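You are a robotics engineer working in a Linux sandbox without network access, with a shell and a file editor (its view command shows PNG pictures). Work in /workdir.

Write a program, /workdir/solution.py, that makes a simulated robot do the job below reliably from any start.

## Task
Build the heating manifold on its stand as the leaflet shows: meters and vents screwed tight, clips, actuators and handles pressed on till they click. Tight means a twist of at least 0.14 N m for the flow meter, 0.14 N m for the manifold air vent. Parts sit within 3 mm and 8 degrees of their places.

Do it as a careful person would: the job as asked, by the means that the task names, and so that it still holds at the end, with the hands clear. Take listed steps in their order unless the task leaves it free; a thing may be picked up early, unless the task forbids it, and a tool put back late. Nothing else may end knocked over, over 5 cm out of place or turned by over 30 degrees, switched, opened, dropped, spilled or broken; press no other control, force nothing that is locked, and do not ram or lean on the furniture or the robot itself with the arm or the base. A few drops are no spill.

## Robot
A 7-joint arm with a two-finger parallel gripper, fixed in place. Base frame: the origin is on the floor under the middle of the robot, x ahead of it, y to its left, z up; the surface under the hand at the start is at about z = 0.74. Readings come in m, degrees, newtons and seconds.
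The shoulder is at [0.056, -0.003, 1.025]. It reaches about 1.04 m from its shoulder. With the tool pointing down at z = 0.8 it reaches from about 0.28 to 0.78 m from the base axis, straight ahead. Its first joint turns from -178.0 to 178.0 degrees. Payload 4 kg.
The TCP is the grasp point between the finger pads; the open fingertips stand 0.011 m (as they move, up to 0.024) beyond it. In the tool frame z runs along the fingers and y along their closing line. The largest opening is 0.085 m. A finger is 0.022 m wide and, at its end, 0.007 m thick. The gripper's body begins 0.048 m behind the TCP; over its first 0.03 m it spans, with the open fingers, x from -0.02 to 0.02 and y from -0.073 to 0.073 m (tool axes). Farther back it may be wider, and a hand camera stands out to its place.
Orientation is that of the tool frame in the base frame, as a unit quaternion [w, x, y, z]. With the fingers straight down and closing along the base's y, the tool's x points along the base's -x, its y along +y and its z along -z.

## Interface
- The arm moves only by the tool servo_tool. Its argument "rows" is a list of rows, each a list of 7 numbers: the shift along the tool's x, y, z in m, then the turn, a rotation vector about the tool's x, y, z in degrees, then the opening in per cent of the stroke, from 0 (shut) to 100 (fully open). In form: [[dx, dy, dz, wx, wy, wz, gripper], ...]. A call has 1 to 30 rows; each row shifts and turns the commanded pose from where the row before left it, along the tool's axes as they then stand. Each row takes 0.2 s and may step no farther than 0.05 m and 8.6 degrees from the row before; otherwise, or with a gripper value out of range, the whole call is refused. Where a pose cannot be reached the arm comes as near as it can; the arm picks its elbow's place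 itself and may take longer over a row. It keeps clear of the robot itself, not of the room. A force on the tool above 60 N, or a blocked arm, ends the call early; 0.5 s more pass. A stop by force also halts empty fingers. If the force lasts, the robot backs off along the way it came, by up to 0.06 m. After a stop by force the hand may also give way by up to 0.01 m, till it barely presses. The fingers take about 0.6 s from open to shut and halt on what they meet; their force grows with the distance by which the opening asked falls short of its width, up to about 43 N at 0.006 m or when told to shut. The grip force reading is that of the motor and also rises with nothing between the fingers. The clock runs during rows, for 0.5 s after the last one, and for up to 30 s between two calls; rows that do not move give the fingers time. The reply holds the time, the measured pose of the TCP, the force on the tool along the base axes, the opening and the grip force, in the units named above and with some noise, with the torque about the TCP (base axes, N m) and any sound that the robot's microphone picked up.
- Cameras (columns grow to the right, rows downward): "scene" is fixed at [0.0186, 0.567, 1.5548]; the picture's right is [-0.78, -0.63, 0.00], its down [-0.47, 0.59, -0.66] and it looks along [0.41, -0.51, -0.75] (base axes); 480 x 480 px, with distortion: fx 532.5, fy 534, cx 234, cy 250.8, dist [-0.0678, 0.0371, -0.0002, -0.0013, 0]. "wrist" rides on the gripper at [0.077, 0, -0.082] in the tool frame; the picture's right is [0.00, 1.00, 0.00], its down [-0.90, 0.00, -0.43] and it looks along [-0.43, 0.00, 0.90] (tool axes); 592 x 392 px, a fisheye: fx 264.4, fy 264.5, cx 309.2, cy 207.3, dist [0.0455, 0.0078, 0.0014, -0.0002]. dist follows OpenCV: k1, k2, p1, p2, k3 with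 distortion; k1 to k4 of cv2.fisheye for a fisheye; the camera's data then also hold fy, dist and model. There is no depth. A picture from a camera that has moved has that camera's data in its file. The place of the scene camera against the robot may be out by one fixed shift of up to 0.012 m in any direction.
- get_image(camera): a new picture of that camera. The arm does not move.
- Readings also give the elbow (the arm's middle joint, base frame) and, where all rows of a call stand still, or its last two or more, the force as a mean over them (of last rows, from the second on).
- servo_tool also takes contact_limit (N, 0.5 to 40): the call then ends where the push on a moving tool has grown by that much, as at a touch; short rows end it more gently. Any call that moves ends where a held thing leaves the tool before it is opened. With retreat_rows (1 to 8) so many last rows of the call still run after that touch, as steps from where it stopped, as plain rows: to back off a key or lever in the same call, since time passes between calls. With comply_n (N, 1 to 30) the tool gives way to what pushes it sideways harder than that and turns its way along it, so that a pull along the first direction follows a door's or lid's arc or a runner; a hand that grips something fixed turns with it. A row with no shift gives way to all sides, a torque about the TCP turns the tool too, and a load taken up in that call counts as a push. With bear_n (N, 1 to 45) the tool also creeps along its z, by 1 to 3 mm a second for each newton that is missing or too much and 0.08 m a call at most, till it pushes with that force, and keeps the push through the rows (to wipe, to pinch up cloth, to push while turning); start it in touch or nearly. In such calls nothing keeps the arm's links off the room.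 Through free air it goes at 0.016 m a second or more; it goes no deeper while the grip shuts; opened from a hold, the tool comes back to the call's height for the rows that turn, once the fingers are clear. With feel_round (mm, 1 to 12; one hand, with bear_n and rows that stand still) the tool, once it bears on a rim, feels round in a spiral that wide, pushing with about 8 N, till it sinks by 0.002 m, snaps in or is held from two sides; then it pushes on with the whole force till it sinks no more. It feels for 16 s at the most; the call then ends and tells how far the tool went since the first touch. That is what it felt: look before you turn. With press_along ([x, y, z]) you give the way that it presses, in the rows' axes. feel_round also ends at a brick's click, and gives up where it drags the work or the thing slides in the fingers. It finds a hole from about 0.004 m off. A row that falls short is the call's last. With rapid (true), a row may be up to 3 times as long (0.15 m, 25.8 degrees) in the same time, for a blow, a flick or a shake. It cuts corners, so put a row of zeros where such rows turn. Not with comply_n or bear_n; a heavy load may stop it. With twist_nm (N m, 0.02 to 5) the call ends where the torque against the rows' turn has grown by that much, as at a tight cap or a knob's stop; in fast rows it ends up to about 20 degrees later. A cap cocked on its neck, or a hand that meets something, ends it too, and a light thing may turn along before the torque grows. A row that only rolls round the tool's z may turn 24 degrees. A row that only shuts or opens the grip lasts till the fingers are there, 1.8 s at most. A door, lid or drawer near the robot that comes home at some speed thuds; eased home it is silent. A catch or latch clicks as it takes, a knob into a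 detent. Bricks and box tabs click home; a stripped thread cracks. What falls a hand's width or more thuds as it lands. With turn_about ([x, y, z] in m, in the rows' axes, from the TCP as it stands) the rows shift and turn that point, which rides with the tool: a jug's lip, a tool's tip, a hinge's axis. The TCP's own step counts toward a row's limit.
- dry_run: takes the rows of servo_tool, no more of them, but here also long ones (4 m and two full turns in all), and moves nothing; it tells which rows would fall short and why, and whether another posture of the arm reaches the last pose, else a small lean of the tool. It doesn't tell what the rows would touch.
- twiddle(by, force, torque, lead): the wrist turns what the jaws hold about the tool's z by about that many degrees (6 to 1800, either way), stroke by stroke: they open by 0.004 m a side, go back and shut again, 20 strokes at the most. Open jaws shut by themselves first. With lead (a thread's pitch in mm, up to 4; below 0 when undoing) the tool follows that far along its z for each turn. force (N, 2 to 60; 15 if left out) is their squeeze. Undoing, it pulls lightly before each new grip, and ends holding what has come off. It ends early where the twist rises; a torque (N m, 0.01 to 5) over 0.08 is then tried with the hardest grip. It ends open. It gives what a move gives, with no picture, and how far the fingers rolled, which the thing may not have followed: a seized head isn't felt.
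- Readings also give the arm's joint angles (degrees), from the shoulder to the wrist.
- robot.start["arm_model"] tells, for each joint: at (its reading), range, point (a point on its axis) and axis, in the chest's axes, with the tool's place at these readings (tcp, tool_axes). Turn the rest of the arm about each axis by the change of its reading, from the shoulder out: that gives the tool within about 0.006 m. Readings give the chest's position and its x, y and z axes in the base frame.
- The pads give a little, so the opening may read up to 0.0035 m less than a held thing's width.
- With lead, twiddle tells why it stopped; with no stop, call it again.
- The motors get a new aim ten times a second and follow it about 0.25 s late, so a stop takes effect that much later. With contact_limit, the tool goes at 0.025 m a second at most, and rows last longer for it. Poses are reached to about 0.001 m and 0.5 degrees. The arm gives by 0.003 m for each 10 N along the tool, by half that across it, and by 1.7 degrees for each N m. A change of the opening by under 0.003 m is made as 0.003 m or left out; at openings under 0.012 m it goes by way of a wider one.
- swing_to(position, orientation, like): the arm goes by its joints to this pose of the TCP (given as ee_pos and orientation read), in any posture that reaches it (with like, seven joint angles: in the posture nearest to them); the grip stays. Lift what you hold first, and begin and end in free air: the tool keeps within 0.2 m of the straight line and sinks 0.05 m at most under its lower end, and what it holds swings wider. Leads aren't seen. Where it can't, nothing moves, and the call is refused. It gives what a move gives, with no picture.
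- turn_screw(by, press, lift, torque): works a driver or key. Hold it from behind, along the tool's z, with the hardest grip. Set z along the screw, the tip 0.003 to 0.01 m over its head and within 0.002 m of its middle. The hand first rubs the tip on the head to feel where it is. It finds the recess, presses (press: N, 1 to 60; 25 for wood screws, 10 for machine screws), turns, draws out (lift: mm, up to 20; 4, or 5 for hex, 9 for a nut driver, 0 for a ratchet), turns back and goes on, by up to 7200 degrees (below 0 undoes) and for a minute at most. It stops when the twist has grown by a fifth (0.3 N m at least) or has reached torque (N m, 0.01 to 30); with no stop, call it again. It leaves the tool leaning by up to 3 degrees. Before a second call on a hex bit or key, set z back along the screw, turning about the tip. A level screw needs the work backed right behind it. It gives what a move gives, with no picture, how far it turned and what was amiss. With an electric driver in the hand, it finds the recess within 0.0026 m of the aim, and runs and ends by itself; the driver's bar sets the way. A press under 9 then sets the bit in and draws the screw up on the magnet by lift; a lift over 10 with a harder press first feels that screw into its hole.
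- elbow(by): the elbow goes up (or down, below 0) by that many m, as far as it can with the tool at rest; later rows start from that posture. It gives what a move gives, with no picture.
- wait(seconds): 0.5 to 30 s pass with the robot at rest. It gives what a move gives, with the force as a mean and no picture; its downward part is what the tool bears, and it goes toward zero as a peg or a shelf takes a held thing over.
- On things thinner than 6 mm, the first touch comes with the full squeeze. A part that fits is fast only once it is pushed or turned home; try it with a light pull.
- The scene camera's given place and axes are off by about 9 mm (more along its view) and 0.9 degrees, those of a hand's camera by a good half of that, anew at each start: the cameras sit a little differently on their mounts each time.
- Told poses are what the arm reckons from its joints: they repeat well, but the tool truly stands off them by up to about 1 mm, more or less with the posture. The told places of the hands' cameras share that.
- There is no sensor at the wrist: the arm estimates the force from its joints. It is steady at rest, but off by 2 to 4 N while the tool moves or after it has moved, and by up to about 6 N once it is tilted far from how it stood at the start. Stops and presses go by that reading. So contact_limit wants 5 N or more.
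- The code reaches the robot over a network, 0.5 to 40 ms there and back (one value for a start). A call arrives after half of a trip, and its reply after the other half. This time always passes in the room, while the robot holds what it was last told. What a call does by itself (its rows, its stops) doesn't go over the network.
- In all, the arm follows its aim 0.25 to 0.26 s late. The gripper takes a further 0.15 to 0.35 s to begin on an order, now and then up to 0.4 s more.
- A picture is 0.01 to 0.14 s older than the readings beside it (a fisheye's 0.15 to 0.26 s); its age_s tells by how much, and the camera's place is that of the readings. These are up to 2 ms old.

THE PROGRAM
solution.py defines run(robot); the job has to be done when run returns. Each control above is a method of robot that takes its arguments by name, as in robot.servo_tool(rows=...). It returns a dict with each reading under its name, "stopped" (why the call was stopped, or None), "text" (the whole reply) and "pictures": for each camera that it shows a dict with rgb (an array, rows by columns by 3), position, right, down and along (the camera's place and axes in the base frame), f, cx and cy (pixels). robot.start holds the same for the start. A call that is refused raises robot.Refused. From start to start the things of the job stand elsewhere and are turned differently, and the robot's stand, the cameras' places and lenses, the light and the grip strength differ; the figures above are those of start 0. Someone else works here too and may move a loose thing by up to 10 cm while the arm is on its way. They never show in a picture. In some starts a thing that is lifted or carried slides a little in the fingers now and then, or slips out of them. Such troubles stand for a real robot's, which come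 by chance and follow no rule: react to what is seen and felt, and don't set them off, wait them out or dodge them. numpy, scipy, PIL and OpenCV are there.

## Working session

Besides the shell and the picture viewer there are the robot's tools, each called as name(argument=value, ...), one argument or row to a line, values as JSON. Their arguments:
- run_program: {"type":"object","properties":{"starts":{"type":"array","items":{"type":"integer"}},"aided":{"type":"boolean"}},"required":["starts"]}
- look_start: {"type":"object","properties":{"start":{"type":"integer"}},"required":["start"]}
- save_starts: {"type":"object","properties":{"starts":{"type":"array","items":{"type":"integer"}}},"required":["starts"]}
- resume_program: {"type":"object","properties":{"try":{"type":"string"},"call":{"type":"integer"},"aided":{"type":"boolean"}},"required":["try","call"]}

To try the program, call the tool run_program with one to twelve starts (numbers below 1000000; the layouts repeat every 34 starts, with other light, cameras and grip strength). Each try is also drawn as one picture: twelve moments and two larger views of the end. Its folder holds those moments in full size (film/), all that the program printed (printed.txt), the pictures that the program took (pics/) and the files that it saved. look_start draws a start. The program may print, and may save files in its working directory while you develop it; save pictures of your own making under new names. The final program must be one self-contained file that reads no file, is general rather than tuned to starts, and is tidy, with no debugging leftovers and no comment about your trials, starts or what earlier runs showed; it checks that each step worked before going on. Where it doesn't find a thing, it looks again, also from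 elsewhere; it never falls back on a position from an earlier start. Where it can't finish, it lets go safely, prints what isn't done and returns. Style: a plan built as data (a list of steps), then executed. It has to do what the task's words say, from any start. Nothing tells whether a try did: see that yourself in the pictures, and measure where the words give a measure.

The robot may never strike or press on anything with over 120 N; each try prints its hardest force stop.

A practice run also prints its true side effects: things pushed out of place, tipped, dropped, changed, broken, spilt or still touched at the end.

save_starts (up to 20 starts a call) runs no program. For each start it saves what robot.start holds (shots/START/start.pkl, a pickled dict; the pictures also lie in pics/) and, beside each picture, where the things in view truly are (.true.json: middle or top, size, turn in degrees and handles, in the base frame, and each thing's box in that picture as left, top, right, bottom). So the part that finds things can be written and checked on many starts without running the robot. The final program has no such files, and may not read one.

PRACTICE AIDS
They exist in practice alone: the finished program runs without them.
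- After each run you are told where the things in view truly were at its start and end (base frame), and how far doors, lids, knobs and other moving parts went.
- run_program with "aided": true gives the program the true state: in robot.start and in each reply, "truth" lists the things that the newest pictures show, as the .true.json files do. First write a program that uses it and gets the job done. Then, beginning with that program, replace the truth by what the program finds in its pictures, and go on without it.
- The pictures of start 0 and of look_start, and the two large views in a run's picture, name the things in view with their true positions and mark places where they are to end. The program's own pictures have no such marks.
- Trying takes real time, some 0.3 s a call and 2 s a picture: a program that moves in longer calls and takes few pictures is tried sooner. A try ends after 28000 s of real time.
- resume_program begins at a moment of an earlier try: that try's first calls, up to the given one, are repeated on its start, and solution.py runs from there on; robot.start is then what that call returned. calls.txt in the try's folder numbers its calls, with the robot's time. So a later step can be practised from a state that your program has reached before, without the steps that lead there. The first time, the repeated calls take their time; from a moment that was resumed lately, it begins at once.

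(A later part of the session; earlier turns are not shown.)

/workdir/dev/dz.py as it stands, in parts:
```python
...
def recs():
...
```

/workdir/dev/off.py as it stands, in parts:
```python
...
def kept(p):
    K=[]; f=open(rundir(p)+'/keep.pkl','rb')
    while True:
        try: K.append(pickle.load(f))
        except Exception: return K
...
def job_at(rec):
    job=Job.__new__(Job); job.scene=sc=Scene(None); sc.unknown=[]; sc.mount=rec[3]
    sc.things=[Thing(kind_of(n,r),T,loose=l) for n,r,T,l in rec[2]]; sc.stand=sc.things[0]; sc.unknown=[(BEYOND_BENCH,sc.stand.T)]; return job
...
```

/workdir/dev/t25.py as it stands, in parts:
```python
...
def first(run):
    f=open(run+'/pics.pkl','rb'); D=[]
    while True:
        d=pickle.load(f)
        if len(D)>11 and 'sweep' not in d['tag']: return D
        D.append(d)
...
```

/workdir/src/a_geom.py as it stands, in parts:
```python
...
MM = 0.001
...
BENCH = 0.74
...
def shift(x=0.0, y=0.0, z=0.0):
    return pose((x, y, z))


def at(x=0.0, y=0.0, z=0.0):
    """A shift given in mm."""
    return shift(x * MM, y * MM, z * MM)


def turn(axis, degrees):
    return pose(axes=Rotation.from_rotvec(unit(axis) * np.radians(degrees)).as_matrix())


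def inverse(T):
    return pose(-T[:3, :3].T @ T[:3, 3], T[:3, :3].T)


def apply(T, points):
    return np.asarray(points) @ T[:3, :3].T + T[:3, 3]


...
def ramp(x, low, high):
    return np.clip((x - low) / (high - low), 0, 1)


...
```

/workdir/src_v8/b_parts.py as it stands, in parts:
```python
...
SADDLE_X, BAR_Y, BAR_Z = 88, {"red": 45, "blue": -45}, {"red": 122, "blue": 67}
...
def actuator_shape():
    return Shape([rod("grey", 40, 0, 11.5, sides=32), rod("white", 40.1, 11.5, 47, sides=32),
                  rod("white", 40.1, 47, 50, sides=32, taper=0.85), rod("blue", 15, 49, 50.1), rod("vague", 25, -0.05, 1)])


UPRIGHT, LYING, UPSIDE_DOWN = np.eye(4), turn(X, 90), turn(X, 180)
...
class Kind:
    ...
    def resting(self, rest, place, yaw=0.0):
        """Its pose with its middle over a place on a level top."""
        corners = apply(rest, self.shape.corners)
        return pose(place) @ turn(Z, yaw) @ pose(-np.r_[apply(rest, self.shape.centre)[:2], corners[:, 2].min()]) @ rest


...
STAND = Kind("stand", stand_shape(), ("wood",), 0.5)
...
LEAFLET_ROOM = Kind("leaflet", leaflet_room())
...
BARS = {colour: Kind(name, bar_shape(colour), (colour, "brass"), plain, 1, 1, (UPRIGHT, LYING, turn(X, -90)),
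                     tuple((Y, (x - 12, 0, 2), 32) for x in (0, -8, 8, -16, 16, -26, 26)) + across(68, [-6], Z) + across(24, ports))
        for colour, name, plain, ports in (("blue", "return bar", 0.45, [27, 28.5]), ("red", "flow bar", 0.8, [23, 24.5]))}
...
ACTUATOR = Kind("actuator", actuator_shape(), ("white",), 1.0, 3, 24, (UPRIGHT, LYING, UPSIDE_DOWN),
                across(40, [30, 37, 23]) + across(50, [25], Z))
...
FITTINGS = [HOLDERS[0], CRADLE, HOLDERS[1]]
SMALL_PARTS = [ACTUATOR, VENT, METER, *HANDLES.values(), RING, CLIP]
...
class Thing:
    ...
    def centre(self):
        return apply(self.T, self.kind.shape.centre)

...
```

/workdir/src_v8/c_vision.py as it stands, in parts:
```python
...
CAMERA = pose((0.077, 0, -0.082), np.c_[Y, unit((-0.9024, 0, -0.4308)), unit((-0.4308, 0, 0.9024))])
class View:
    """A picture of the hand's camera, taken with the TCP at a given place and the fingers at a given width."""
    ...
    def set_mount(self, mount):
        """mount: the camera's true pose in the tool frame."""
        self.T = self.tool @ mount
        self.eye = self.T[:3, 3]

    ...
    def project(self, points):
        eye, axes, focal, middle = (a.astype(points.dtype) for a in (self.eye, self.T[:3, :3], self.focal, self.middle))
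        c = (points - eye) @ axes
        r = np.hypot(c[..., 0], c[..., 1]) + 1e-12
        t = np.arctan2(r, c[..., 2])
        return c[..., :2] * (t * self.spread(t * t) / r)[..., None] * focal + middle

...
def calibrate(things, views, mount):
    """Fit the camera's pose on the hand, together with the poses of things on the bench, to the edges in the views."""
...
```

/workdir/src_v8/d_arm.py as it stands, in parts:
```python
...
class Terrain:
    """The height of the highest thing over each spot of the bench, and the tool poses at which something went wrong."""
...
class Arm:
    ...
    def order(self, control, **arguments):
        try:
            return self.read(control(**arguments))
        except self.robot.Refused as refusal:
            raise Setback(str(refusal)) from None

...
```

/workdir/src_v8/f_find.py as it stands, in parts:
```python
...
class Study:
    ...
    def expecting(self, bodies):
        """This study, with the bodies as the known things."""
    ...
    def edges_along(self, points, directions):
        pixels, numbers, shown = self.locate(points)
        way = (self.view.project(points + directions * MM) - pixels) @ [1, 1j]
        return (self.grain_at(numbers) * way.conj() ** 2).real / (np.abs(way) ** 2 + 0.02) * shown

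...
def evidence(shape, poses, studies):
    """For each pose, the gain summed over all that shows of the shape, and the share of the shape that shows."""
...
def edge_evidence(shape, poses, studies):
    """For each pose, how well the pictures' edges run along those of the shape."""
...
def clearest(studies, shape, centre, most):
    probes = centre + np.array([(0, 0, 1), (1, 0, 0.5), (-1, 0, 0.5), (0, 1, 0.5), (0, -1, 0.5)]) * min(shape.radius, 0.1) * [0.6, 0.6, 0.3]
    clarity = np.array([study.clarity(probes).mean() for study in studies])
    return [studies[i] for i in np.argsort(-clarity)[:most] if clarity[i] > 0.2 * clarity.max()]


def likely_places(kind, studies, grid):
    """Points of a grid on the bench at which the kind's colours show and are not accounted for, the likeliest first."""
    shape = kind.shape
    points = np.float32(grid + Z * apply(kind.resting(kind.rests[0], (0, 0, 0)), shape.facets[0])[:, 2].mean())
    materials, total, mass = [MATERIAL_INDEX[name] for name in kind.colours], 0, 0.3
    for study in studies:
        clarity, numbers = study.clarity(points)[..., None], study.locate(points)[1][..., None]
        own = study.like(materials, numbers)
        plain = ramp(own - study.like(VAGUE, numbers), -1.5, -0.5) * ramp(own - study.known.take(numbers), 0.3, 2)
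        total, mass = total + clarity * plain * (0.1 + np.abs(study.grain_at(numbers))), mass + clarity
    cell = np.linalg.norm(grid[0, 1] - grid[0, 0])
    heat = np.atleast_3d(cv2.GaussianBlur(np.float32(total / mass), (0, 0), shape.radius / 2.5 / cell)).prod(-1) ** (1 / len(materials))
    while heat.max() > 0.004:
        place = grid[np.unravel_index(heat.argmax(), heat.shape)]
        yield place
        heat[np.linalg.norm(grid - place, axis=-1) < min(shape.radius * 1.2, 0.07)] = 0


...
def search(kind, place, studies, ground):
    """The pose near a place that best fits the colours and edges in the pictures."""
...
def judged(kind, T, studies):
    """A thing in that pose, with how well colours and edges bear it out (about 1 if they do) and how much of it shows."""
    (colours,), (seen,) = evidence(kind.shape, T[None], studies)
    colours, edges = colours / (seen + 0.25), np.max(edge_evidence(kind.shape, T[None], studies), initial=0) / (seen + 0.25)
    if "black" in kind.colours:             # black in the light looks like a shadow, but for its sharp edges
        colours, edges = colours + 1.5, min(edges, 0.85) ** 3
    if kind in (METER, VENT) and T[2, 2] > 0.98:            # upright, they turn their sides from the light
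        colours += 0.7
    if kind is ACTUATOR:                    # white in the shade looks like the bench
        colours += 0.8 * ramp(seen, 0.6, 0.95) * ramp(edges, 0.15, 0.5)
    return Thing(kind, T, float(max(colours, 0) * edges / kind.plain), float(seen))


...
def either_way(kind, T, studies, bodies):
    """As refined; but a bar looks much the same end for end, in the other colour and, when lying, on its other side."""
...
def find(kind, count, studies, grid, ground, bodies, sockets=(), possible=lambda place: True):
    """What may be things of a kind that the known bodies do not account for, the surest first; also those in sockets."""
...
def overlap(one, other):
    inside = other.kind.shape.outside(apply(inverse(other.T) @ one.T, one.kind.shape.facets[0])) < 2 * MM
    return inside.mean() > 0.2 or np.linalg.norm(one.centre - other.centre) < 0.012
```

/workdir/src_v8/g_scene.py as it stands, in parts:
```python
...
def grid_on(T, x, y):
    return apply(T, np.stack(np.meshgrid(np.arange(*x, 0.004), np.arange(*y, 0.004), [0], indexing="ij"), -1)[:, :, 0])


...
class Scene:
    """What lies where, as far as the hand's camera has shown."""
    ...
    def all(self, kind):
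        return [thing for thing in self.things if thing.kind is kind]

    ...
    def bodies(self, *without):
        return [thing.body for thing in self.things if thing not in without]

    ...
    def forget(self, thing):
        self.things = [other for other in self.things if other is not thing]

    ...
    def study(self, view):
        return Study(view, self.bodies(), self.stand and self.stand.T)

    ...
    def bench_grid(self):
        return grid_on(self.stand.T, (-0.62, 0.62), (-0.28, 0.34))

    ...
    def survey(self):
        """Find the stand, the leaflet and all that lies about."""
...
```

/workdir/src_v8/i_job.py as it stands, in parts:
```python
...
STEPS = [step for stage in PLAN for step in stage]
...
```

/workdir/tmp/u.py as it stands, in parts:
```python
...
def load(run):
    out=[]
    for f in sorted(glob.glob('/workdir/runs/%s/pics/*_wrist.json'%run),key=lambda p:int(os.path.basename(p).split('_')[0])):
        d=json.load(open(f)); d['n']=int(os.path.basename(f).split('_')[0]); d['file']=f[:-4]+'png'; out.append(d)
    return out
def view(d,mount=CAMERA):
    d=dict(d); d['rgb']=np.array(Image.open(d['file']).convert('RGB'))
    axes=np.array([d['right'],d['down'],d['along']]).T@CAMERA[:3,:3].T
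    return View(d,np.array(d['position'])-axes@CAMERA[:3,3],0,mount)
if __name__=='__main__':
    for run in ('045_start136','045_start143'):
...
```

View /workdir/tmp/m.png

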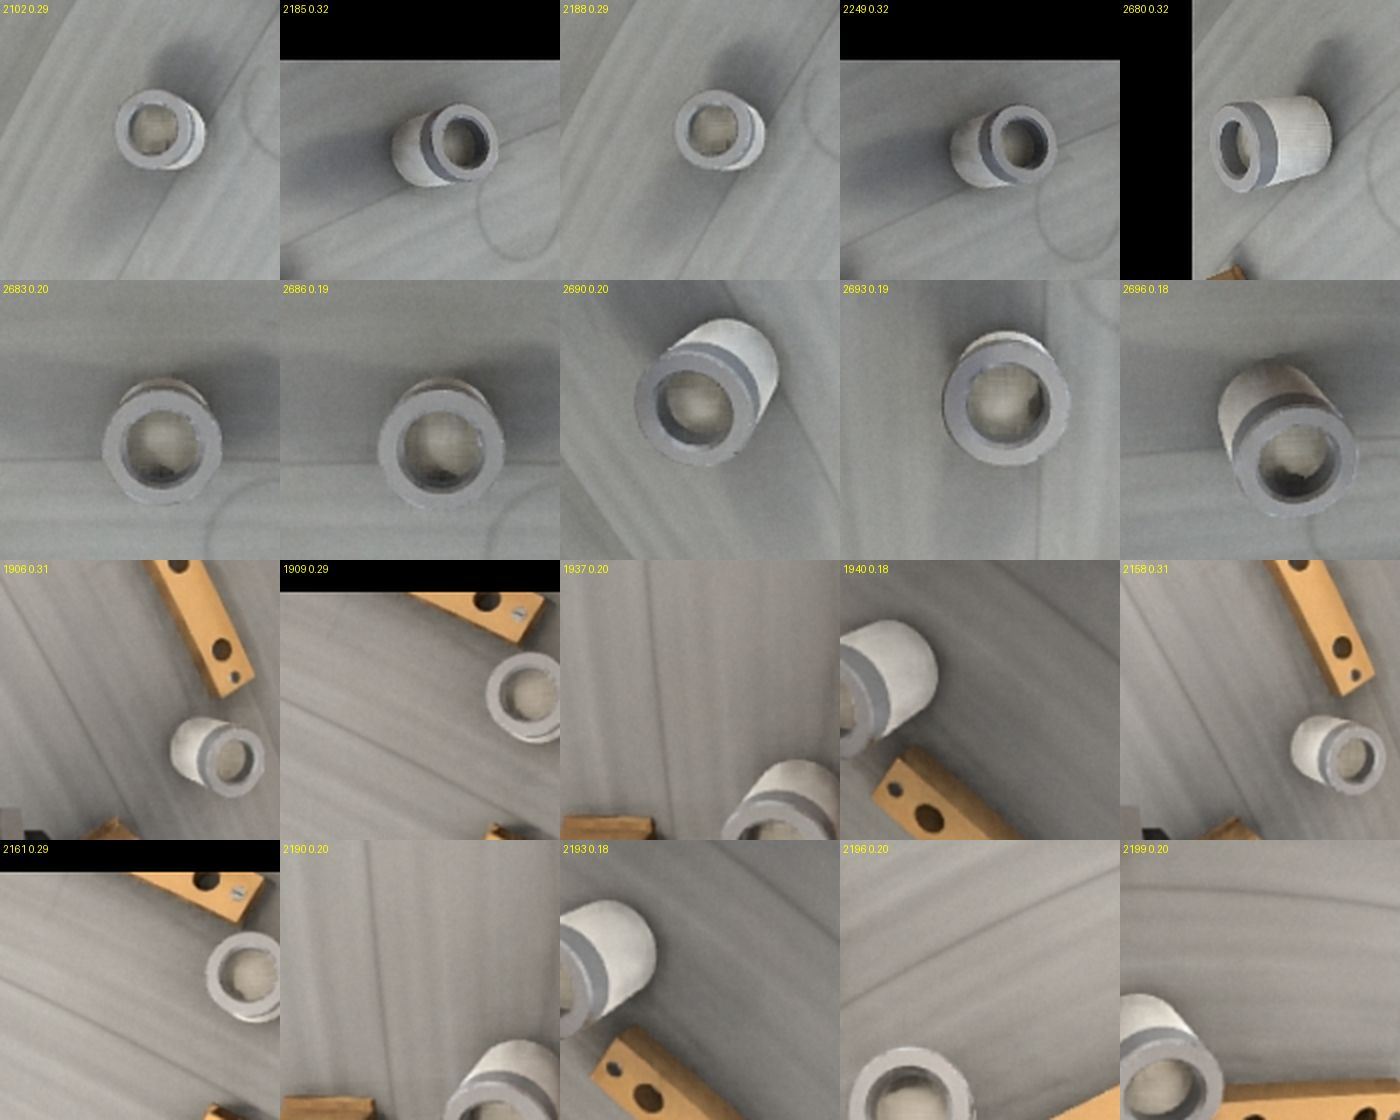

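```bash
cd /workdir && cat > tmp/w.py <<'EOF'
from tmp.u import *
import dev.lib as L
out={}
for run,org,p in (('045_start136',(.525,-.05),(.39,-.45)),('045_start143',(.525,.05),(.365,.385))):
    D=load(run)[1:]
    V=[view(d) for d in D[:21]]
    stand=Thing(STAND,shift(*org,BENCH)@turn(Z,-90),loose=False)
    m,s=calibrate([stand],V[5:11],CAMERA); m,s=calibrate([stand],V[5:11],m); print(run,s,stand.T[:3,3])
    for v in V: v.set_mount(m)
    sc=Scene(None); sc.mount=m; sc.stand=stand; sc.things=[stand,Thing(LEAFLET_ROOM,stand.T@at(10,180),loose=False)]
    sc.find_stand=lambda:V; sc.sweep=lambda:[]; sc.look_at=lambda *a:[]
    ts=sc.take_stock; sc.take_stock=lambda s,g,r: ts(s,g,1)
    sc.survey()
    fixed=[t for t in sc.things if not t.kind.grips]
    bars={c:stand.T@at(0,BAR_Y[c],BAR_Z[c]) for c in BARS}
    built=[(st.kind.name,st.kind.shape.radius,(stand.T if st.on is STAND else bars['red' if st.on is BARS['red'] else 'blue'])@st.place) for st in STEPS]
    out[run]=(m,[(t.kind.name,t.kind.shape.radius,t.T) for t in fixed]+built)
    print([t.kind.name for t in fixed])
pickle.dump(out,open('tmp/ud.pkl','wb'))
EOF
./py -m tmp.w 2>&1 | tail -12; cat dev/t31.py
```

```text
  FIND flow bar 1 [(1.02, 449, 81, 786)]
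  FIND holder 1 [(0.73, 594, 307, 748), (0.36, 343, 224, 748)]
  FIND cradle 2 [(3.59, 333, 238, 759), (0.0, 458, 469, 759)]
  FIND holder 1 [(0.62, 466, 424, 748), (0.16, 342, -99, 748)]
  FIND actuator 3 [(1.94, 678, 109, 760), (1.94, 546, -122, 760), (1.07, 654, -334, 760), (0.0, 456, 178, 778)]
  FIND air vent 2 [(0.85, 661, 195, 754), (0.71, 422, 449, 754), (0.0, 456, 187, 754)]
  FIND flow meter 3 [(0.86, 455, 188, 754), (0.77, 627, -58, 754), (0.56, 644, 358, 751), (0.0, 598, 248, 777)]
  FIND blue handle 1 [(0.73, 607, -411, 748)]
  FIND red handle 1 [(0.85, 589, -252, 748), (0.11, 273, 253, 749)]
  FIND lock ring 3 [(0.87, 541, 188, 747), (0.83, 570, 423, 747), (0.72, 274, 250, 747)]
  FIND saddle clip 4 [(1.08, 423, -216, 748), (1.07, 461, 269, 748), (0.95, 618, -173, 748), (0.94, 495, 557, 748)]
['stand', 'leaflet', 'holder', 'cradle', 'holder']
"""re-finding a forgotten thing in the two close views of examine: t31 KIND N RUNPREFIX..."""
from dev.off import *
L.keep=L.log=lambda *a:None
name=sys.argv[1]; kind=kind_of(name); N=int(sys.argv[2]); rng=np.random.default_rng(0); res=[]; t0=time.time()
for r in sorted(sum((glob.glob('/workdir/runs/%s*'%p) for p in sys.argv[3:]),[])):
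    if r[-3:] in('101','t57'): continue
    D=load(r); K=kept(r.split('/')[-1]); rec=None; n=0; done=[]
    for k in K:
        if k[1]=='scene': rec=k
        if rec and k[1]=='recheck' and k[2]==name and k[6] and k[4]>0.5 and n<N:
            c=apply(k[3],kind.shape.centre)
            if any(np.linalg.norm(c-x)<0.02 for x in done) or abs(k[3][2,2])>0.9 and kind is CLIP: continue
            done.append(c); n+=1; sc=job_at(rec).scene; sc.things=[t for t in sc.things if not(t.kind is kind and t.loose and np.linalg.norm(t.centre-c)<0.03)]
            if len(sc.all(kind))==kind.count: continue
            S=[sc.study(View(d['pic'],d['p'],d['w'],k[7])) for d in D[k[0]-1:k[0]+1]]; sc.missing=lambda:[kind]; cnt=len(sc.things)
            sc.find_missing(S,grid_on(shift(*(c[:2]+rng.uniform(-.02,.02,2)),BENCH),(-.2,.2),(-.2,.2)))
            got=[t for t in sc.things[cnt:] if np.linalg.norm(t.centre-c)<0.005]; res.append(bool(got))
            if not got: print(r[-7:],k[0],round(k[4],2),[(round(t.sure,2),np.round((t.centre-c)/MM)) for t in sc.things[cnt:]],flush=True)
print(name,sum(res),len(res),int(time.time()-t0),'s')
```

```bash
cd /workdir && cat > tmp/x.py <<'EOF'
from tmp.u import *
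import dev.lib as L
L.log=lambda *a:None
KINDS=[STAND,LEAFLET_ROOM,*BARS.values(),*FITTINGS,*SMALL_PARTS]
def kind_of(name,radius=None): return min([k for k in KINDS if k.name==name],key=lambda k:abs(k.shape.radius-(radius or 0)))
UD=pickle.load(open('/workdir/tmp/ud.pkl','rb'))
def scene(run):
    m,things=UD[run]; sc=Scene(None); sc.mount=m
    sc.things=[Thing(kind_of(n,r),T,loose=False) for n,r,T in things]; sc.stand=sc.things[0]
    sc.forget(sc.all(ACTUATOR)[0])
    sc.missing=lambda:[k for k in [ACTUATOR] if len(sc.all(k))<3]
    return sc
CASES=[('045_start136',(.389,-.449),[(2170,2204),(2234,2268),(2360,2394),(2494,2530),(2641,2675)],[(2683,2686),(2690,2693),(2693,2696)]),
       ('045_start143',(.365,.385),[(1900,1935),(1972,2006),(2033,2067),(2095,2129),(2153,2187)],[(1937,1940),(2190,2193),(2196,2199)])]
if __name__=='__main__':
  for run,p,sweeps,close in CASES:
    sc=scene(run); D=load(run); p=np.r_[p,BENCH]
    for lo,hi in close+sweeps:
        S=[sc.study(view(d,sc.mount)).expecting(sc.bodies()) for d in D if lo<=d['n']<=hi]
        grid=sc.bench_grid() if len(S)>3 else grid_on(shift(*p),(-.2,.2),(-.2,.2))
        places=[int(np.linalg.norm(q-p)/MM) for q in itertools.islice(likely_places(ACTUATOR,S,grid),11)]
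        near=clearest(S,ACTUATOR.shape,p,3)
        T=search(ACTUATOR,p,near,Terrain([])); a=either_way(ACTUATOR,T,S,sc.bodies())
        b=either_way(ACTUATOR,ACTUATOR.resting(UPSIDE_DOWN,p),S,sc.bodies())
        (c,),(seen,)=evidence(ACTUATOR.shape,b.T[None],near); e=edge_evidence(ACTUATOR.shape,b.T[None],near)[0]
        print(run[-3:],lo,len(S),'places',places,'search',round(a.sure,2),round(a.T[2,2],1),np.round((a.centre-p)/MM),'true',round(b.sure,2),np.round((b.centre-p)/MM),'col %.2f edge %.2f seen %.2f'%(c/(seen+.25),e/(seen+.25),seen))
EOF
./py -m tmp.x
```

```text
136 2683 2 places [261, 237, 266, 218, 170] search 0.0 -1.0 [-3. -5. 25.] true 0.0 [-3. -5. 25.] col -0.82 edge 0.29 seen 1.47
136 2690 2 places [28, 169, 34] search 0.27 -1.0 [-8. -8. 25.] true 0.0 [ 4. -3. 25.] col -1.06 edge 0.17 seen 1.68
136 2693 2 places [199, 198, 244, 244, 30, 173, 282, 234, 165, 161, 202] search 0.11 -1.0 [-8. -8. 25.] true 0.0 [-3. -4. 25.] col -0.90 edge 0.39 seen 1.68
136 2170 10 places [493, 313, 487, 505, 363, 536, 390, 569, 544, 643, 684] search 0.0 -1.0 [-9. -9. 25.] true 0.0 [-9. -9. 25.] col -0.79 edge 0.66 seen 2.82
136 2234 10 places [497, 313, 384, 487, 505, 536, 358, 572, 544, 643, 385] search 0.0 -1.0 [-9. -9. 25.] true 0.0 [-9. -9. 25.] col -0.79 edge 0.65 seen 2.81
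136 2360 10 places [497, 317, 487, 505, 374, 564, 524, 544, 342, 402, 643] search 0.0 -1.0 [-9. -9. 25.] true 0.0 [-9. -9. 25.] col -0.85 edge 0.63 seen 2.82
136 2494 11 places [335, 487, 371, 313, 500, 536, 395, 530, 370, 369, 392] search 0.03 -1.0 [-9. -9. 25.] true 0.0 [-9. -9. 25.] col -0.82 edge 0.64 seen 2.84
136 2641 10 places [338, 505, 483, 313, 378, 452, 608, 541, 360, 359, 321] search 0.02 -1.0 [-9. -9. 25.] true 0.03 [-9. -9. 25.] col -0.76 edge 0.65 seen 2.84
143 1937 2 places [59, 88, 55, 88] search 0.0 -1.0 [ 32. -15.  25.] true 0.0 [ 4. -3. 25.] col -1.46 edge 0.02 seen 1.86
143 2190 2 places [59, 85, 46, 88] search 0.0 -1.0 [ 32. -22.  27.] true 0.0 [ 4. -3. 25.] col -1.49 edge 0.02 seen 1.86
143 2196 2 places [60, 89, 124, 130] search 0.0 -0.2 [-60.   7.  23.] true 0.0 [ 0. -1. 25.] col -1.56 edge -0.01 seen 1.85
143 1900 11 places [300, 266, 463, 180, 413, 218, 436, 954, 60, 456, 201] search 0.0 -1.0 [-41.  -7.  25.] true 0.0 [-9. -2. 25.] col -1.63 edge 0.02 seen 2.78
143 1972 11 places [462, 266, 441, 426, 231, 311, 289, 360, 383, 352, 200] search 0.0 -1.0 [-31. -19.  29.] true 0.0 [-1. -1. 31.] col -1.63 edge 0.01 seen 2.38
143 2033 11 places [464, 266, 424, 441, 363, 231, 356, 383, 436, 200, 461] search 0.0 -1.0 [-14. -32.  25.] true 0.0 [ 0. -1. 29.] col -1.65 edge 0.00 seen 2.38
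143 2095 11 places [462, 266, 426, 440, 239, 459, 360, 383, 357, 57, 311] search 0.0 -1.0 [-13. -30.  25.] true 0.0 [-5.  3. 25.] col -1.65 edge -0.01 seen 2.35
143 2153 11 places [300, 467, 436, 266, 180, 426, 218, 60, 454, 954, 201] search 0.0 -1.0 [-41.  -8.  25.] true 0.0 [-9. -4. 25.] col -1.60 edge 0.01 seen 2.77
```

```bash
cd /workdir && cat > tmp/y.py <<'EOF'
from tmp.x import *
def rims(studies, grid, radii=(12.8,20), n=12):
    total, mass = 0, 0.3
    for study in studies:
        tops = np.float32(grid + Z * 50 * MM)
        clarity = study.clarity(tops); k = clarity > 0.1
        score = np.zeros(k.shape)
        for a, radius in itertools.product(np.arange(n) * 360 / n, radii):
            out, along = np.float32(turn(Z, a)[:3, :2].T)
            score[k] += study.edges_along(tops[k] + out * radius * MM, along) / n / len(radii)
        total, mass = total + clarity * score, mass + clarity * k
    return total / mass
for run,p,sweeps,close in CASES:
    sc=scene(run); D=load(run); p=np.r_[p,BENCH]
    for lo,hi in close+sweeps[::2]:
        S=[sc.study(view(d,sc.mount)).expecting(sc.bodies()) for d in D if lo<=d['n']<=hi]
        grid=sc.bench_grid() if len(S)>3 else grid_on(shift(*p),(-.2,.2),(-.2,.2))
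        for radii in ((12.8,),(12.8,20)):
            t=time.time(); h=rims(S,grid,radii); t=time.time()-t; res=[]
            for _ in range(4):
                q=grid[np.unravel_index(h.argmax(),h.shape)]; res.append((round(float(h.max()),2),np.int32((q-p)[:2]/MM).tolist())); h[np.linalg.norm(grid-q,axis=-1)<0.04]=0
            print(run[-3:],lo,len(S),radii,res,round(t,1))
EOF
./py -m tmp.y
```

```text
136 2683 2 (12.8,) [(0.73, [-7, -7]), (0.32, [-27, 92]), (0.22, [-43, 196]), (0.21, [-111, 124])] 0.0
136 2683 2 (12.8, 20) [(0.59, [-7, -7]), (0.28, [-35, 196]), (0.26, [-51, 108]), (0.16, [-35, 156])] 0.0
136 2690 2 (12.8,) [(0.69, [-7, -7]), (0.25, [-55, 84]), (0.21, [124, -184]), (0.19, [-151, 192])] 0.0
136 2690 2 (12.8, 20) [(0.61, [-7, -7]), (0.19, [-59, 92]), (0.15, [-139, 60]), (0.14, [-147, 164])] 0.0
136 2693 2 (12.8,) [(0.75, [-7, -7]), (0.27, [-19, 104]), (0.24, [-119, 84]), (0.24, [-19, 152])] 0.0
136 2693 2 (12.8, 20) [(0.62, [-7, -7]), (0.22, [-27, 104]), (0.19, [-27, 168]), (0.15, [76, -192])] 0.0
136 2170 10 (12.8,) [(0.86, [-11, -7]), (0.36, [118, 439]), (0.31, [-140, 468]), (0.31, [104, 723])] 0.2
136 2170 10 (12.8, 20) [(0.71, [-11, -7]), (0.3, [-132, 464]), (0.26, [104, 727]), (0.23, [64, 819])] 0.4
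136 2360 10 (12.8,) [(0.83, [-7, -7]), (0.34, [119, 443]), (0.33, [-128, 464]), (0.31, [63, 443])] 0.3
136 2360 10 (12.8, 20) [(0.68, [-11, -7]), (0.29, [-132, 464]), (0.25, [104, 723]), (0.24, [63, 443])] 0.5
136 2641 10 (12.8,) [(0.81, [-7, -7]), (0.49, [142, 335]), (0.38, [-125, 336]), (0.36, [59, 535])] 0.2
136 2641 10 (12.8, 20) [(0.73, [-11, -7]), (0.35, [142, 335]), (0.28, [59, 535]), (0.27, [182, 279])] 0.4
143 1937 2 (12.8,) [(0.76, [60, -39]), (0.59, [68, 68]), (0.53, [60, -159]), (0.44, [100, 24])] 0.0
143 1937 2 (12.8, 20) [(0.61, [60, -39]), (0.37, [60, -159]), (0.35, [68, 68]), (0.32, [196, -167])] 0.0
143 2190 2 (12.8,) [(0.72, [60, -39]), (0.58, [68, 68]), (0.53, [60, -159]), (0.49, [100, 24])] 0.0
143 2190 2 (12.8, 20) [(0.58, [60, -39]), (0.39, [60, -159]), (0.34, [68, 68]), (0.33, [196, -167])] 0.0
143 2196 2 (12.8,) [(0.69, [60, -39]), (0.46, [180, -135]), (0.44, [196, -7]), (0.41, [168, -192])] 0.0
143 2196 2 (12.8, 20) [(0.6, [60, -39]), (0.34, [172, -127]), (0.27, [172, -192]), (0.22, [196, -7])] 0.0
143 1900 11 (12.8,) [(0.64, [67, -40]), (0.38, [164, -266]), (0.31, [128, -5]), (0.28, [85, -201])] 0.3
143 1900 11 (12.8, 20) [(0.6, [63, -40]), (0.26, [132, -5]), (0.24, [85, -201]), (0.24, [-13, -95])] 0.7
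143 2033 11 (12.8,) [(0.7, [59, -36]), (0.46, [150, -386]), (0.43, [233, -467]), (0.34, [224, 284])] 0.3
143 2033 11 (12.8, 20) [(0.62, [59, -36]), (0.34, [229, -467]), (0.31, [150, -386]), (0.29, [120, 14])] 0.6
143 2153 11 (12.8,) [(0.65, [63, -40]), (0.33, [164, -270]), (0.31, [116, -493]), (0.3, [128, -5])] 0.3
143 2153 11 (12.8, 20) [(0.61, [63, -40]), (0.26, [132, -5]), (0.24, [85, -201]), (0.24, [129, 62])] 0.6
```

```bash
cd /workdir && cat > tmp/e.py <<'EOF'
from dev.ed import *
sub('f_find','''def likely_places(kind, studies, grid):
    """Points of a grid on the bench at which the kind's colours show and are not accounted for, the likeliest first."""
    shape = kind.shape
''','''def peaks(heat, grid, least, apart):
    """The points of a grid at which the heat is greatest, in its order."""
    while heat.max() > least:
        place = grid[np.unravel_index(heat.argmax(), heat.shape)]
        yield place
        heat[np.linalg.norm(grid - place, axis=-1) < apart] = 0


def upturned_actuators(studies, grid):
    """Points of a grid over which the two rims of an actuator's collar show; it is as grey as the bench."""
    collars, total, mass = np.float32(grid + Z * 50 * MM), 0, 0.3
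    for study in studies:
        clarity, rims = study.clarity(collars), []
        clear = clarity > 0.1
        for spin, radius in itertools.product(range(0, 360, 30), (12.8 * MM, 20 * MM)):
            out, along = np.float32(turn(Z, spin)[:3, :2].T)
            rims.append(study.edges_along(collars[clear] + out * radius, along))
        mass = mass + clarity * clear
        clarity[clear] *= np.mean(rims, 0)
        total = total + clarity * clear
    return itertools.islice(peaks(total / mass, grid, 0.4, 0.03), ACTUATOR.count)


def likely_places(kind, studies, grid):
    """Points of a grid on the bench at which the kind's colours show and are not accounted for, the likeliest first."""
    if kind is ACTUATOR:
        yield from upturned_actuators(studies, grid)
    shape = kind.shape
''')
sub('f_find','''    while heat.max() > 0.004:
        place = grid[np.unravel_index(heat.argmax(), heat.shape)]
        yield place
        heat[np.linalg.norm(grid - place, axis=-1) < min(shape.radius * 1.2, 0.07)] = 0
''','''    yield from peaks(heat, grid, 0.004, min(shape.radius * 1.2, 0.07))
''')
EOF
./py -m tmp.e && sed -i 's/(.365,.385),\[(1900/(.426,.346),[(1900/; s/(.389,-.449)/(.380,-.457)/' tmp/x.py && ./py -m tmp.x && sed -i 's/rod("vague", 25, -0.05, 1)/rod("shade", 25.6, -0.2, 1)/' src/b_parts.py && ./py -m tmp.x
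```

```text
136 2683 2 places [0, 258, 224, 226, 176, 271, 187] search 0.0 -1.0 [ 1. -1. 25.] true 0.0 [ 1. -1. 25.] col -0.80 edge 0.54 seen 1.51
136 2690 2 places [0, 16, 28] search 0.28 -1.0 [ 1. -0. 25.] true 0.26 [ 1. -0. 25.] col -0.42 edge 0.69 seen 1.64
136 2693 2 places [0, 184, 175, 258, 184, 224, 223, 19, 271, 150, 193] search 0.13 -1.0 [ 1. -0. 25.] true 0.11 [ 1. -0. 25.] col -0.63 edge 0.61 seen 1.68
136 2170 10 places [2, 503, 322, 496, 515, 374, 544, 401, 578, 555, 653] search 0.0 -1.0 [ 0. -1. 25.] true 0.0 [ 0. -1. 25.] col -0.79 edge 0.66 seen 2.82
136 2234 10 places [2, 507, 322, 395, 496, 515, 544, 369, 581, 555, 653] search 0.0 -1.0 [ 0. -1. 25.] true 0.0 [ 0. -1. 25.] col -0.78 edge 0.65 seen 2.81
136 2360 10 places [2, 507, 326, 496, 515, 385, 573, 532, 555, 353, 413] search 0.0 -1.0 [ 0. -0. 25.] true 0.0 [ 0. -1. 25.] col -0.85 edge 0.63 seen 2.82
136 2494 11 places [2, 346, 496, 382, 322, 508, 547, 404, 537, 377, 380] search 0.03 -1.0 [ 0. -1. 25.] true 0.0 [ 0. -1. 25.] col -0.82 edge 0.64 seen 2.84
136 2641 10 places [2, 349, 515, 492, 322, 389, 461, 616, 552, 372, 370] search 0.03 -1.0 [ 0. -1. 25.] true 0.03 [ 0. -1. 25.] col -0.76 edge 0.65 seen 2.84
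143 1937 2 places [0, 124, 14, 33, 48, 25, 48, 165] search 0.63 -1.0 [ 0. -0. 25.] true 0.6 [ 0. -1. 25.] col 0.03 edge 0.73 seen 1.95
143 2190 2 places [0, 14, 165, 33, 39] search 0.57 -1.0 [ 0. -1. 25.] true 0.58 [ 1. -1. 25.] col 0.00 edge 0.73 seen 1.96
143 2196 2 places [0, 201, 36, 12, 161] search 0.55 -1.0 [ 1. -1. 25.] true 0.45 [ 1. -1. 25.] col -0.22 edge 0.78 seen 1.65
143 1900 11 places [3, 237, 215, 406, 133, 355, 174, 390, 926, 13, 395] search 0.0 -1.0 [ 1. -2. 25.] true 0.0 [ 1. -2. 25.] col -0.57 edge 0.50 seen 2.77
143 1972 11 places [2, 406, 215, 394, 368, 202, 241, 230, 314, 351, 315] search 0.0 -1.0 [-1.  2. 25.] true 0.0 [-1.  1. 25.] col -0.58 edge 0.42 seen 2.78
143 2033 11 places [2, 407, 215, 365, 394, 318, 202, 319, 351, 382, 181] search 0.0 -1.0 [-1.  2. 25.] true 0.0 [-1.  2. 25.] col -0.56 edge 0.42 seen 2.78
143 2095 11 places [2, 406, 215, 368, 394, 210, 399, 314, 350, 319, 14] search 0.0 -1.0 [ 0.  2. 25.] true 0.0 [ 0.  2. 25.] col -0.52 edge 0.39 seen 2.78
143 2153 11 places [3, 237, 409, 390, 215, 133, 368, 174, 13, 393, 926] search 0.0 -1.0 [-1. -2. 25.] true 0.0 [-0. -2. 25.] col -0.58 edge 0.51 seen 2.77
136 2683 2 places [0, 258, 235, 220, 271, 176, 185] search 0.12 -1.0 [ 1. -1. 25.] true 0.07 [ 1. -1. 25.] col -0.43 edge 0.41 seen 2.44
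136 2690 2 places [0, 16] search 0.27 -1.0 [ 1. -0. 25.] true 0.28 [ 1. -0. 25.] col -0.21 edge 0.49 seen 2.48
136 2693 2 places [0, 184, 175, 190, 256, 223, 223, 19, 282, 150, 152] search 0.21 -1.0 [ 1. -0. 25.] true 0.14 [ 1. -0. 25.] col -0.44 edge 0.47 seen 2.55
136 2170 10 places [2, 503, 322, 495, 515, 385, 569, 528, 555, 413, 653] search 0.2 -1.0 [-0. -1. 25.] true 0.13 [-0. -1. 25.] col -0.43 edge 0.54 seen 3.94
136 2234 10 places [2, 503, 322, 496, 395, 515, 540, 577, 369, 555, 653] search 0.23 -1.0 [ 0. -1. 25.] true 0.15 [ 0. -1. 25.] col -0.42 edge 0.54 seen 3.94
136 2360 10 places [2, 503, 326, 496, 577, 515, 385, 540, 413, 653, 555] search 0.2 -1.0 [ 0. -0. 25.] true 0.11 [ 0. -0. 25.] col -0.51 edge 0.52 seen 3.94
136 2494 11 places [2, 346, 496, 322, 508, 384, 547, 404, 537, 377, 356] search 0.26 -1.0 [ 0. -1. 25.] true 0.2 [ 0. -1. 25.] col -0.45 edge 0.56 seen 3.79
136 2641 10 places [2, 349, 515, 492, 322, 389, 461, 552, 616, 372, 370] search 0.27 -1.0 [ 0. -1. 25.] true 0.21 [ 0. -1. 25.] col -0.42 edge 0.56 seen 3.79
143 1937 2 places [0, 124, 14, 29, 48, 44, 165] search 0.48 -1.0 [ 0. -0. 25.] true 0.41 [ 0. -1. 25.] col -0.05 edge 0.55 seen 2.63
143 2190 2 places [0, 14, 33, 193, 39, 48] search 0.47 -1.0 [ 0. -1. 25.] true 0.41 [ 1. -1. 25.] col -0.05 edge 0.55 seen 2.63
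143 2196 2 places [0, 201, 36, 12, 161] search 0.35 -1.0 [ 1. -1. 25.] true 0.27 [ 1. -1. 25.] col -0.29 edge 0.54 seen 2.50
143 1900 11 places [3, 237, 215, 408, 390, 133, 355, 174, 926, 13, 386] search 0.0 -1.0 [ 0. -2. 25.] true 0.0 [ 1. -2. 25.] col -0.57 edge 0.40 seen 3.84
143 1972 11 places [2, 406, 215, 368, 394, 202, 244, 230, 314, 351, 319] search 0.0 -1.0 [-1.  1. 25.] true 0.0 [-1.  2. 25.] col -0.58 edge 0.35 seen 3.88
143 2033 11 places [2, 407, 215, 394, 365, 318, 207, 319, 351, 179, 382] search 0.0 -1.0 [-1.  2. 25.] true 0.0 [-1.  2. 25.] col -0.59 edge 0.35 seen 3.88
143 2095 11 places [2, 406, 368, 215, 210, 399, 394, 350, 314, 315, 14] search 0.0 -1.0 [ 0.  2. 25.] true 0.0 [ 0.  2. 25.] col -0.48 edge 0.33 seen 3.88
143 2153 11 places [3, 237, 390, 215, 390, 146, 350, 13, 185, 926, 401] search 0.0 -1.0 [-1. -2. 25.] true 0.0 [-1. -2. 25.] col -0.53 edge 0.41 seen 3.84
```

```bash
cd /workdir && sed -i 's/rod("shade", 25.6, -0.2, 1)/rod("vague", 25, -0.05, 1)/' src/b_parts.py && cat > tmp/e.py <<'EOF'
from dev.ed import *
sub('f_find','''    if kind is ACTUATOR:                    # white in the shade looks like the bench
        colours += 0.8 * ramp(seen, 0.6, 0.95) * ramp(edges, 0.15, 0.5)
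''','''    if kind is ACTUATOR:                    # white in the shade looks like the bench, and so does the grey collar
        outlined = ramp(seen, 0.6, 0.95) * ramp(edges, 0.15, 0.5)
        colours = max(colours + 0.8 * outlined, 1.4 * outlined * (T[2, 2] < -0.98))
''')
EOF
./py -m tmp.e && ./py -m tmp.x | cut -c1-20,60- && cat > tmp/z.py <<'EOF'
"""false positives for actuators: any pair of close views / sweeps with the known scene"""
from dev.off import *
L.keep=L.log=lambda *a:None
for r in sorted(glob.glob('/workdir/runs/044*'))[int(sys.argv[1])::2]:
    D=load(r); K=kept(r.split('/')[-1]); recs=[k for k in K if k[1]=='scene']; out=[]
    for rec in recs[1:-1:2]:
        sc=job_at(rec).scene
        n=rec[0]; ds=[d for d in D[n+1:n+4] if 'look_at' in d['tag']][:2]
        if len(ds)<2: continue
        S=[sc.study(View(d['pic'],d['p'],d['w'],rec[3])) for d in ds]
        c=S[0].view.eye; grid=grid_on(shift(*c[:2],BENCH),(-.25,.25),(-.25,.25))
        f=find(ACTUATOR,1,S,grid,Terrain([]),sc.bodies(),(),sc.over_bench)
        f=[t for t in f if not any(overlap(t,o) for o in sc.things if o.kind is ACTUATOR or o.kind.grips and o.loose)]
        out.append((round(f[0].sure,2),round(f[0].T[2,2])) if f else None)
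    print(r[-8:],out,flush=True)
EOF
(./py -m tmp.z 0 & ./py -m tmp.z 1; wait)
```

```text
136 2683 2 places [00.76 -1.0 [ 1. -1. 25.] true 0.76 [ 1. -1. 25.] col -0.80 edge 0.54 seen 1.51
136 2690 2 places [0] true 0.96 [ 1. -0. 25.] col -0.42 edge 0.69 seen 1.64
136 2693 2 places [0, 150, 193] search 0.85 -1.0 [ 1. -0. 25.] true 0.85 [ 1. -0. 25.] col -0.63 edge 0.61 seen 1.68
136 2170 10 places [78, 555, 653] search 0.95 -1.0 [ 0. -1. 25.] true 0.92 [ 0. -1. 25.] col -0.79 edge 0.66 seen 2.82
136 2234 10 places [81, 555, 653] search 0.95 -1.0 [ 0. -1. 25.] true 0.91 [ 0. -1. 25.] col -0.78 edge 0.65 seen 2.81
136 2360 10 places [55, 353, 413] search 0.93 -1.0 [ 0. -0. 25.] true 0.9 [ 0. -1. 25.] col -0.85 edge 0.63 seen 2.82
136 2494 11 places [37, 377, 380] search 0.92 -1.0 [ 0. -1. 25.] true 0.9 [ 0. -1. 25.] col -0.82 edge 0.64 seen 2.84
136 2641 10 places [52, 372, 370] search 0.92 -1.0 [ 0. -1. 25.] true 0.91 [ 0. -1. 25.] col -0.76 edge 0.65 seen 2.84
143 1937 2 places [01.06 -1.0 [ 0. -0. 25.] true 1.02 [ 0. -1. 25.] col 0.03 edge 0.73 seen 1.95
143 2190 2 places [0. -1. 25.] true 1.02 [ 1. -1. 25.] col 0.00 edge 0.73 seen 1.96
143 2196 2 places [01. -1. 25.] true 1.09 [ 1. -1. 25.] col -0.22 edge 0.78 seen 1.65
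143 1900 11 places [26, 13, 395] search 0.57 -1.0 [ 1. -2. 25.] true 0.53 [ 1. -2. 25.] col -0.57 edge 0.50 seen 2.77
143 1972 11 places [14, 351, 315] search 0.44 -1.0 [-1.  2. 25.] true 0.42 [-1.  1. 25.] col -0.58 edge 0.42 seen 2.78
143 2033 11 places [51, 382, 181] search 0.49 -1.0 [-1.  2. 25.] true 0.52 [-1.  2. 25.] col -0.56 edge 0.42 seen 2.78
143 2095 11 places [50, 319, 14] search 0.48 -1.0 [ 0.  2. 25.] true 0.47 [ 0.  2. 25.] col -0.52 edge 0.39 seen 2.78
143 2153 11 places [3, 393, 926] search 0.53 -1.0 [-1. -2. 25.] true 0.52 [-0. -2. 25.] col -0.58 edge 0.51 seen 2.77
start108 [(0.43, 0), (0.37, 0), (0.01, 0), (0.02, 0), (0.83, -1), (0.0, 0), (0.19, 0), (0.23, 1), (0.15, -1)]
start105 [(0.04, -1), (0.09, 0), (0.13, 0), (0.47, -1), (0.0, 0), (0.0, -1), (0.0, 0), (0.0, 0), (0.0, -1)]
start111 [(0.45, 0), (0.45, 0), None, (0.15, -1), (0.0, 0), (0.06, -1), (0.22, -1), (0.03, -1), (0.0, 0)]
start110 [(0.26, 0), (0.0, -1), (0.04, 0), (0.0, 0), (0.76, -1), (0.0, 0), (0.0, 0), (0.51, 0), (0.3, 0)]
start125 [(0.58, 0), (0.12, 0), (0.0, -1), (0.0, 0), (0.04, -1), (0.0, 1), (0.0, 0), (0.09, 0), (0.03, 0)]
start117 [(0.23, 0), (0.08, -1), (0.22, 0), (0.02, -1), (0.02, 0), (0.1, 0), (0.0, 0), (0.03, 0), (0.48, 0)]
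start129 [(0.17, 0), (0.01, 0), (0.06, -1), (0.16, -1), (0.41, 0), (0.32, -1), (0.05, -1), (0.02, -1), (0.0, -1)]
start128 [(0.06, 0), None, (0.37, 0), (0.0, 0), (0.05, 0), (0.2, 0), (0.0, 0), (0.31, 0), (0.18, 0)]
start135 [(0.1, -1), (0.02, 0), (0.21, 1), (0.0, 0), (0.06, -1), (0.0, 0), None, (0.0, 0), (0.05, 0)]
```

```bash
cd /workdir && cat > tmp/z2.py <<'EOF'
from dev.off import *
from PIL import Image, ImageDraw
L.keep=L.log=lambda *a:None
tiles=[]
for run,i in ((108,4),(110,4),(105,3),(125,0),(110,7),(117,8),(111,0),(108,0)):
    r='/workdir/runs/044_start%d'%run
    D=load(r); K=kept(r.split('/')[-1]); rec=[k for k in K if k[1]=='scene'][1:-1:2][i]
    sc=job_at(rec).scene
    n=rec[0]; ds=[d for d in D[n+1:n+4] if 'look_at' in d['tag']][:2]
    S=[sc.study(View(d['pic'],d['p'],d['w'],rec[3])) for d in ds]
    c=S[0].view.eye; grid=grid_on(shift(*c[:2],BENCH),(-.25,.25),(-.25,.25))
    f=find(ACTUATOR,1,S,grid,Terrain([]),sc.bodies(),(),sc.over_bench)
    t=[t for t in f if not any(overlap(t,o) for o in sc.things if o.kind is ACTUATOR or o.kind.grips and o.loose)][0]
    print(run,round(t.sure,2),round(t.seen,2),np.round(apply(inverse(sc.stand.T),t.centre)/MM),[round(judged(ACTUATOR,t.T,[s]).seen,2) for s in S])
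    for s in S:
        v=s.view; px=v.project(t.centre[None])[0]; x,y=np.int32(px); im=Image.fromarray(v.rgb).crop((x-60,y-60,x+60,y+60)).resize((300,300),Image.LANCZOS)
        dr=ImageDraw.Draw(im)
        for q in v.project(apply(t.T,ACTUATOR.shape.corners)): a=(q-(x-60,y-60))*2.5; dr.point(tuple(a),fill=(255,0,255))
        dr.text((3,3),'%d %.2f'%(run,t.sure),fill=(255,255,0)); tiles.append(im)
S=Image.new('RGB',(1200,300*((len(tiles)+3)//4)))
for i,t in enumerate(tiles): S.paste(t,(i%4*300,i//4*300))
S.save('/workdir/tmp/m.png')
EOF
./py -m tmp.z2
```

```text
108 0.83 0.99 [-411.  -57.   26.] [0.26, 0.73]
110 0.76 1.06 [663.  70.  27.] [0.03, 1.06]
105 0.47 1.05 [-93.  16.  28.] [0.35, 0.71]
125 0.58 1.12 [-82.  16.  20.] [0.6, 0.51]
110 0.51 0.22 [88. 16. 25.] [0.0, 0.22]
117 0.48 0.88 [662. -46.  21.] [0.0, 0.88]
111 0.45 1.13 [-81.  15.  20.] [0.61, 0.52]
108 0.43 1.14 [-83.  16.  20.] [0.61, 0.52]
```

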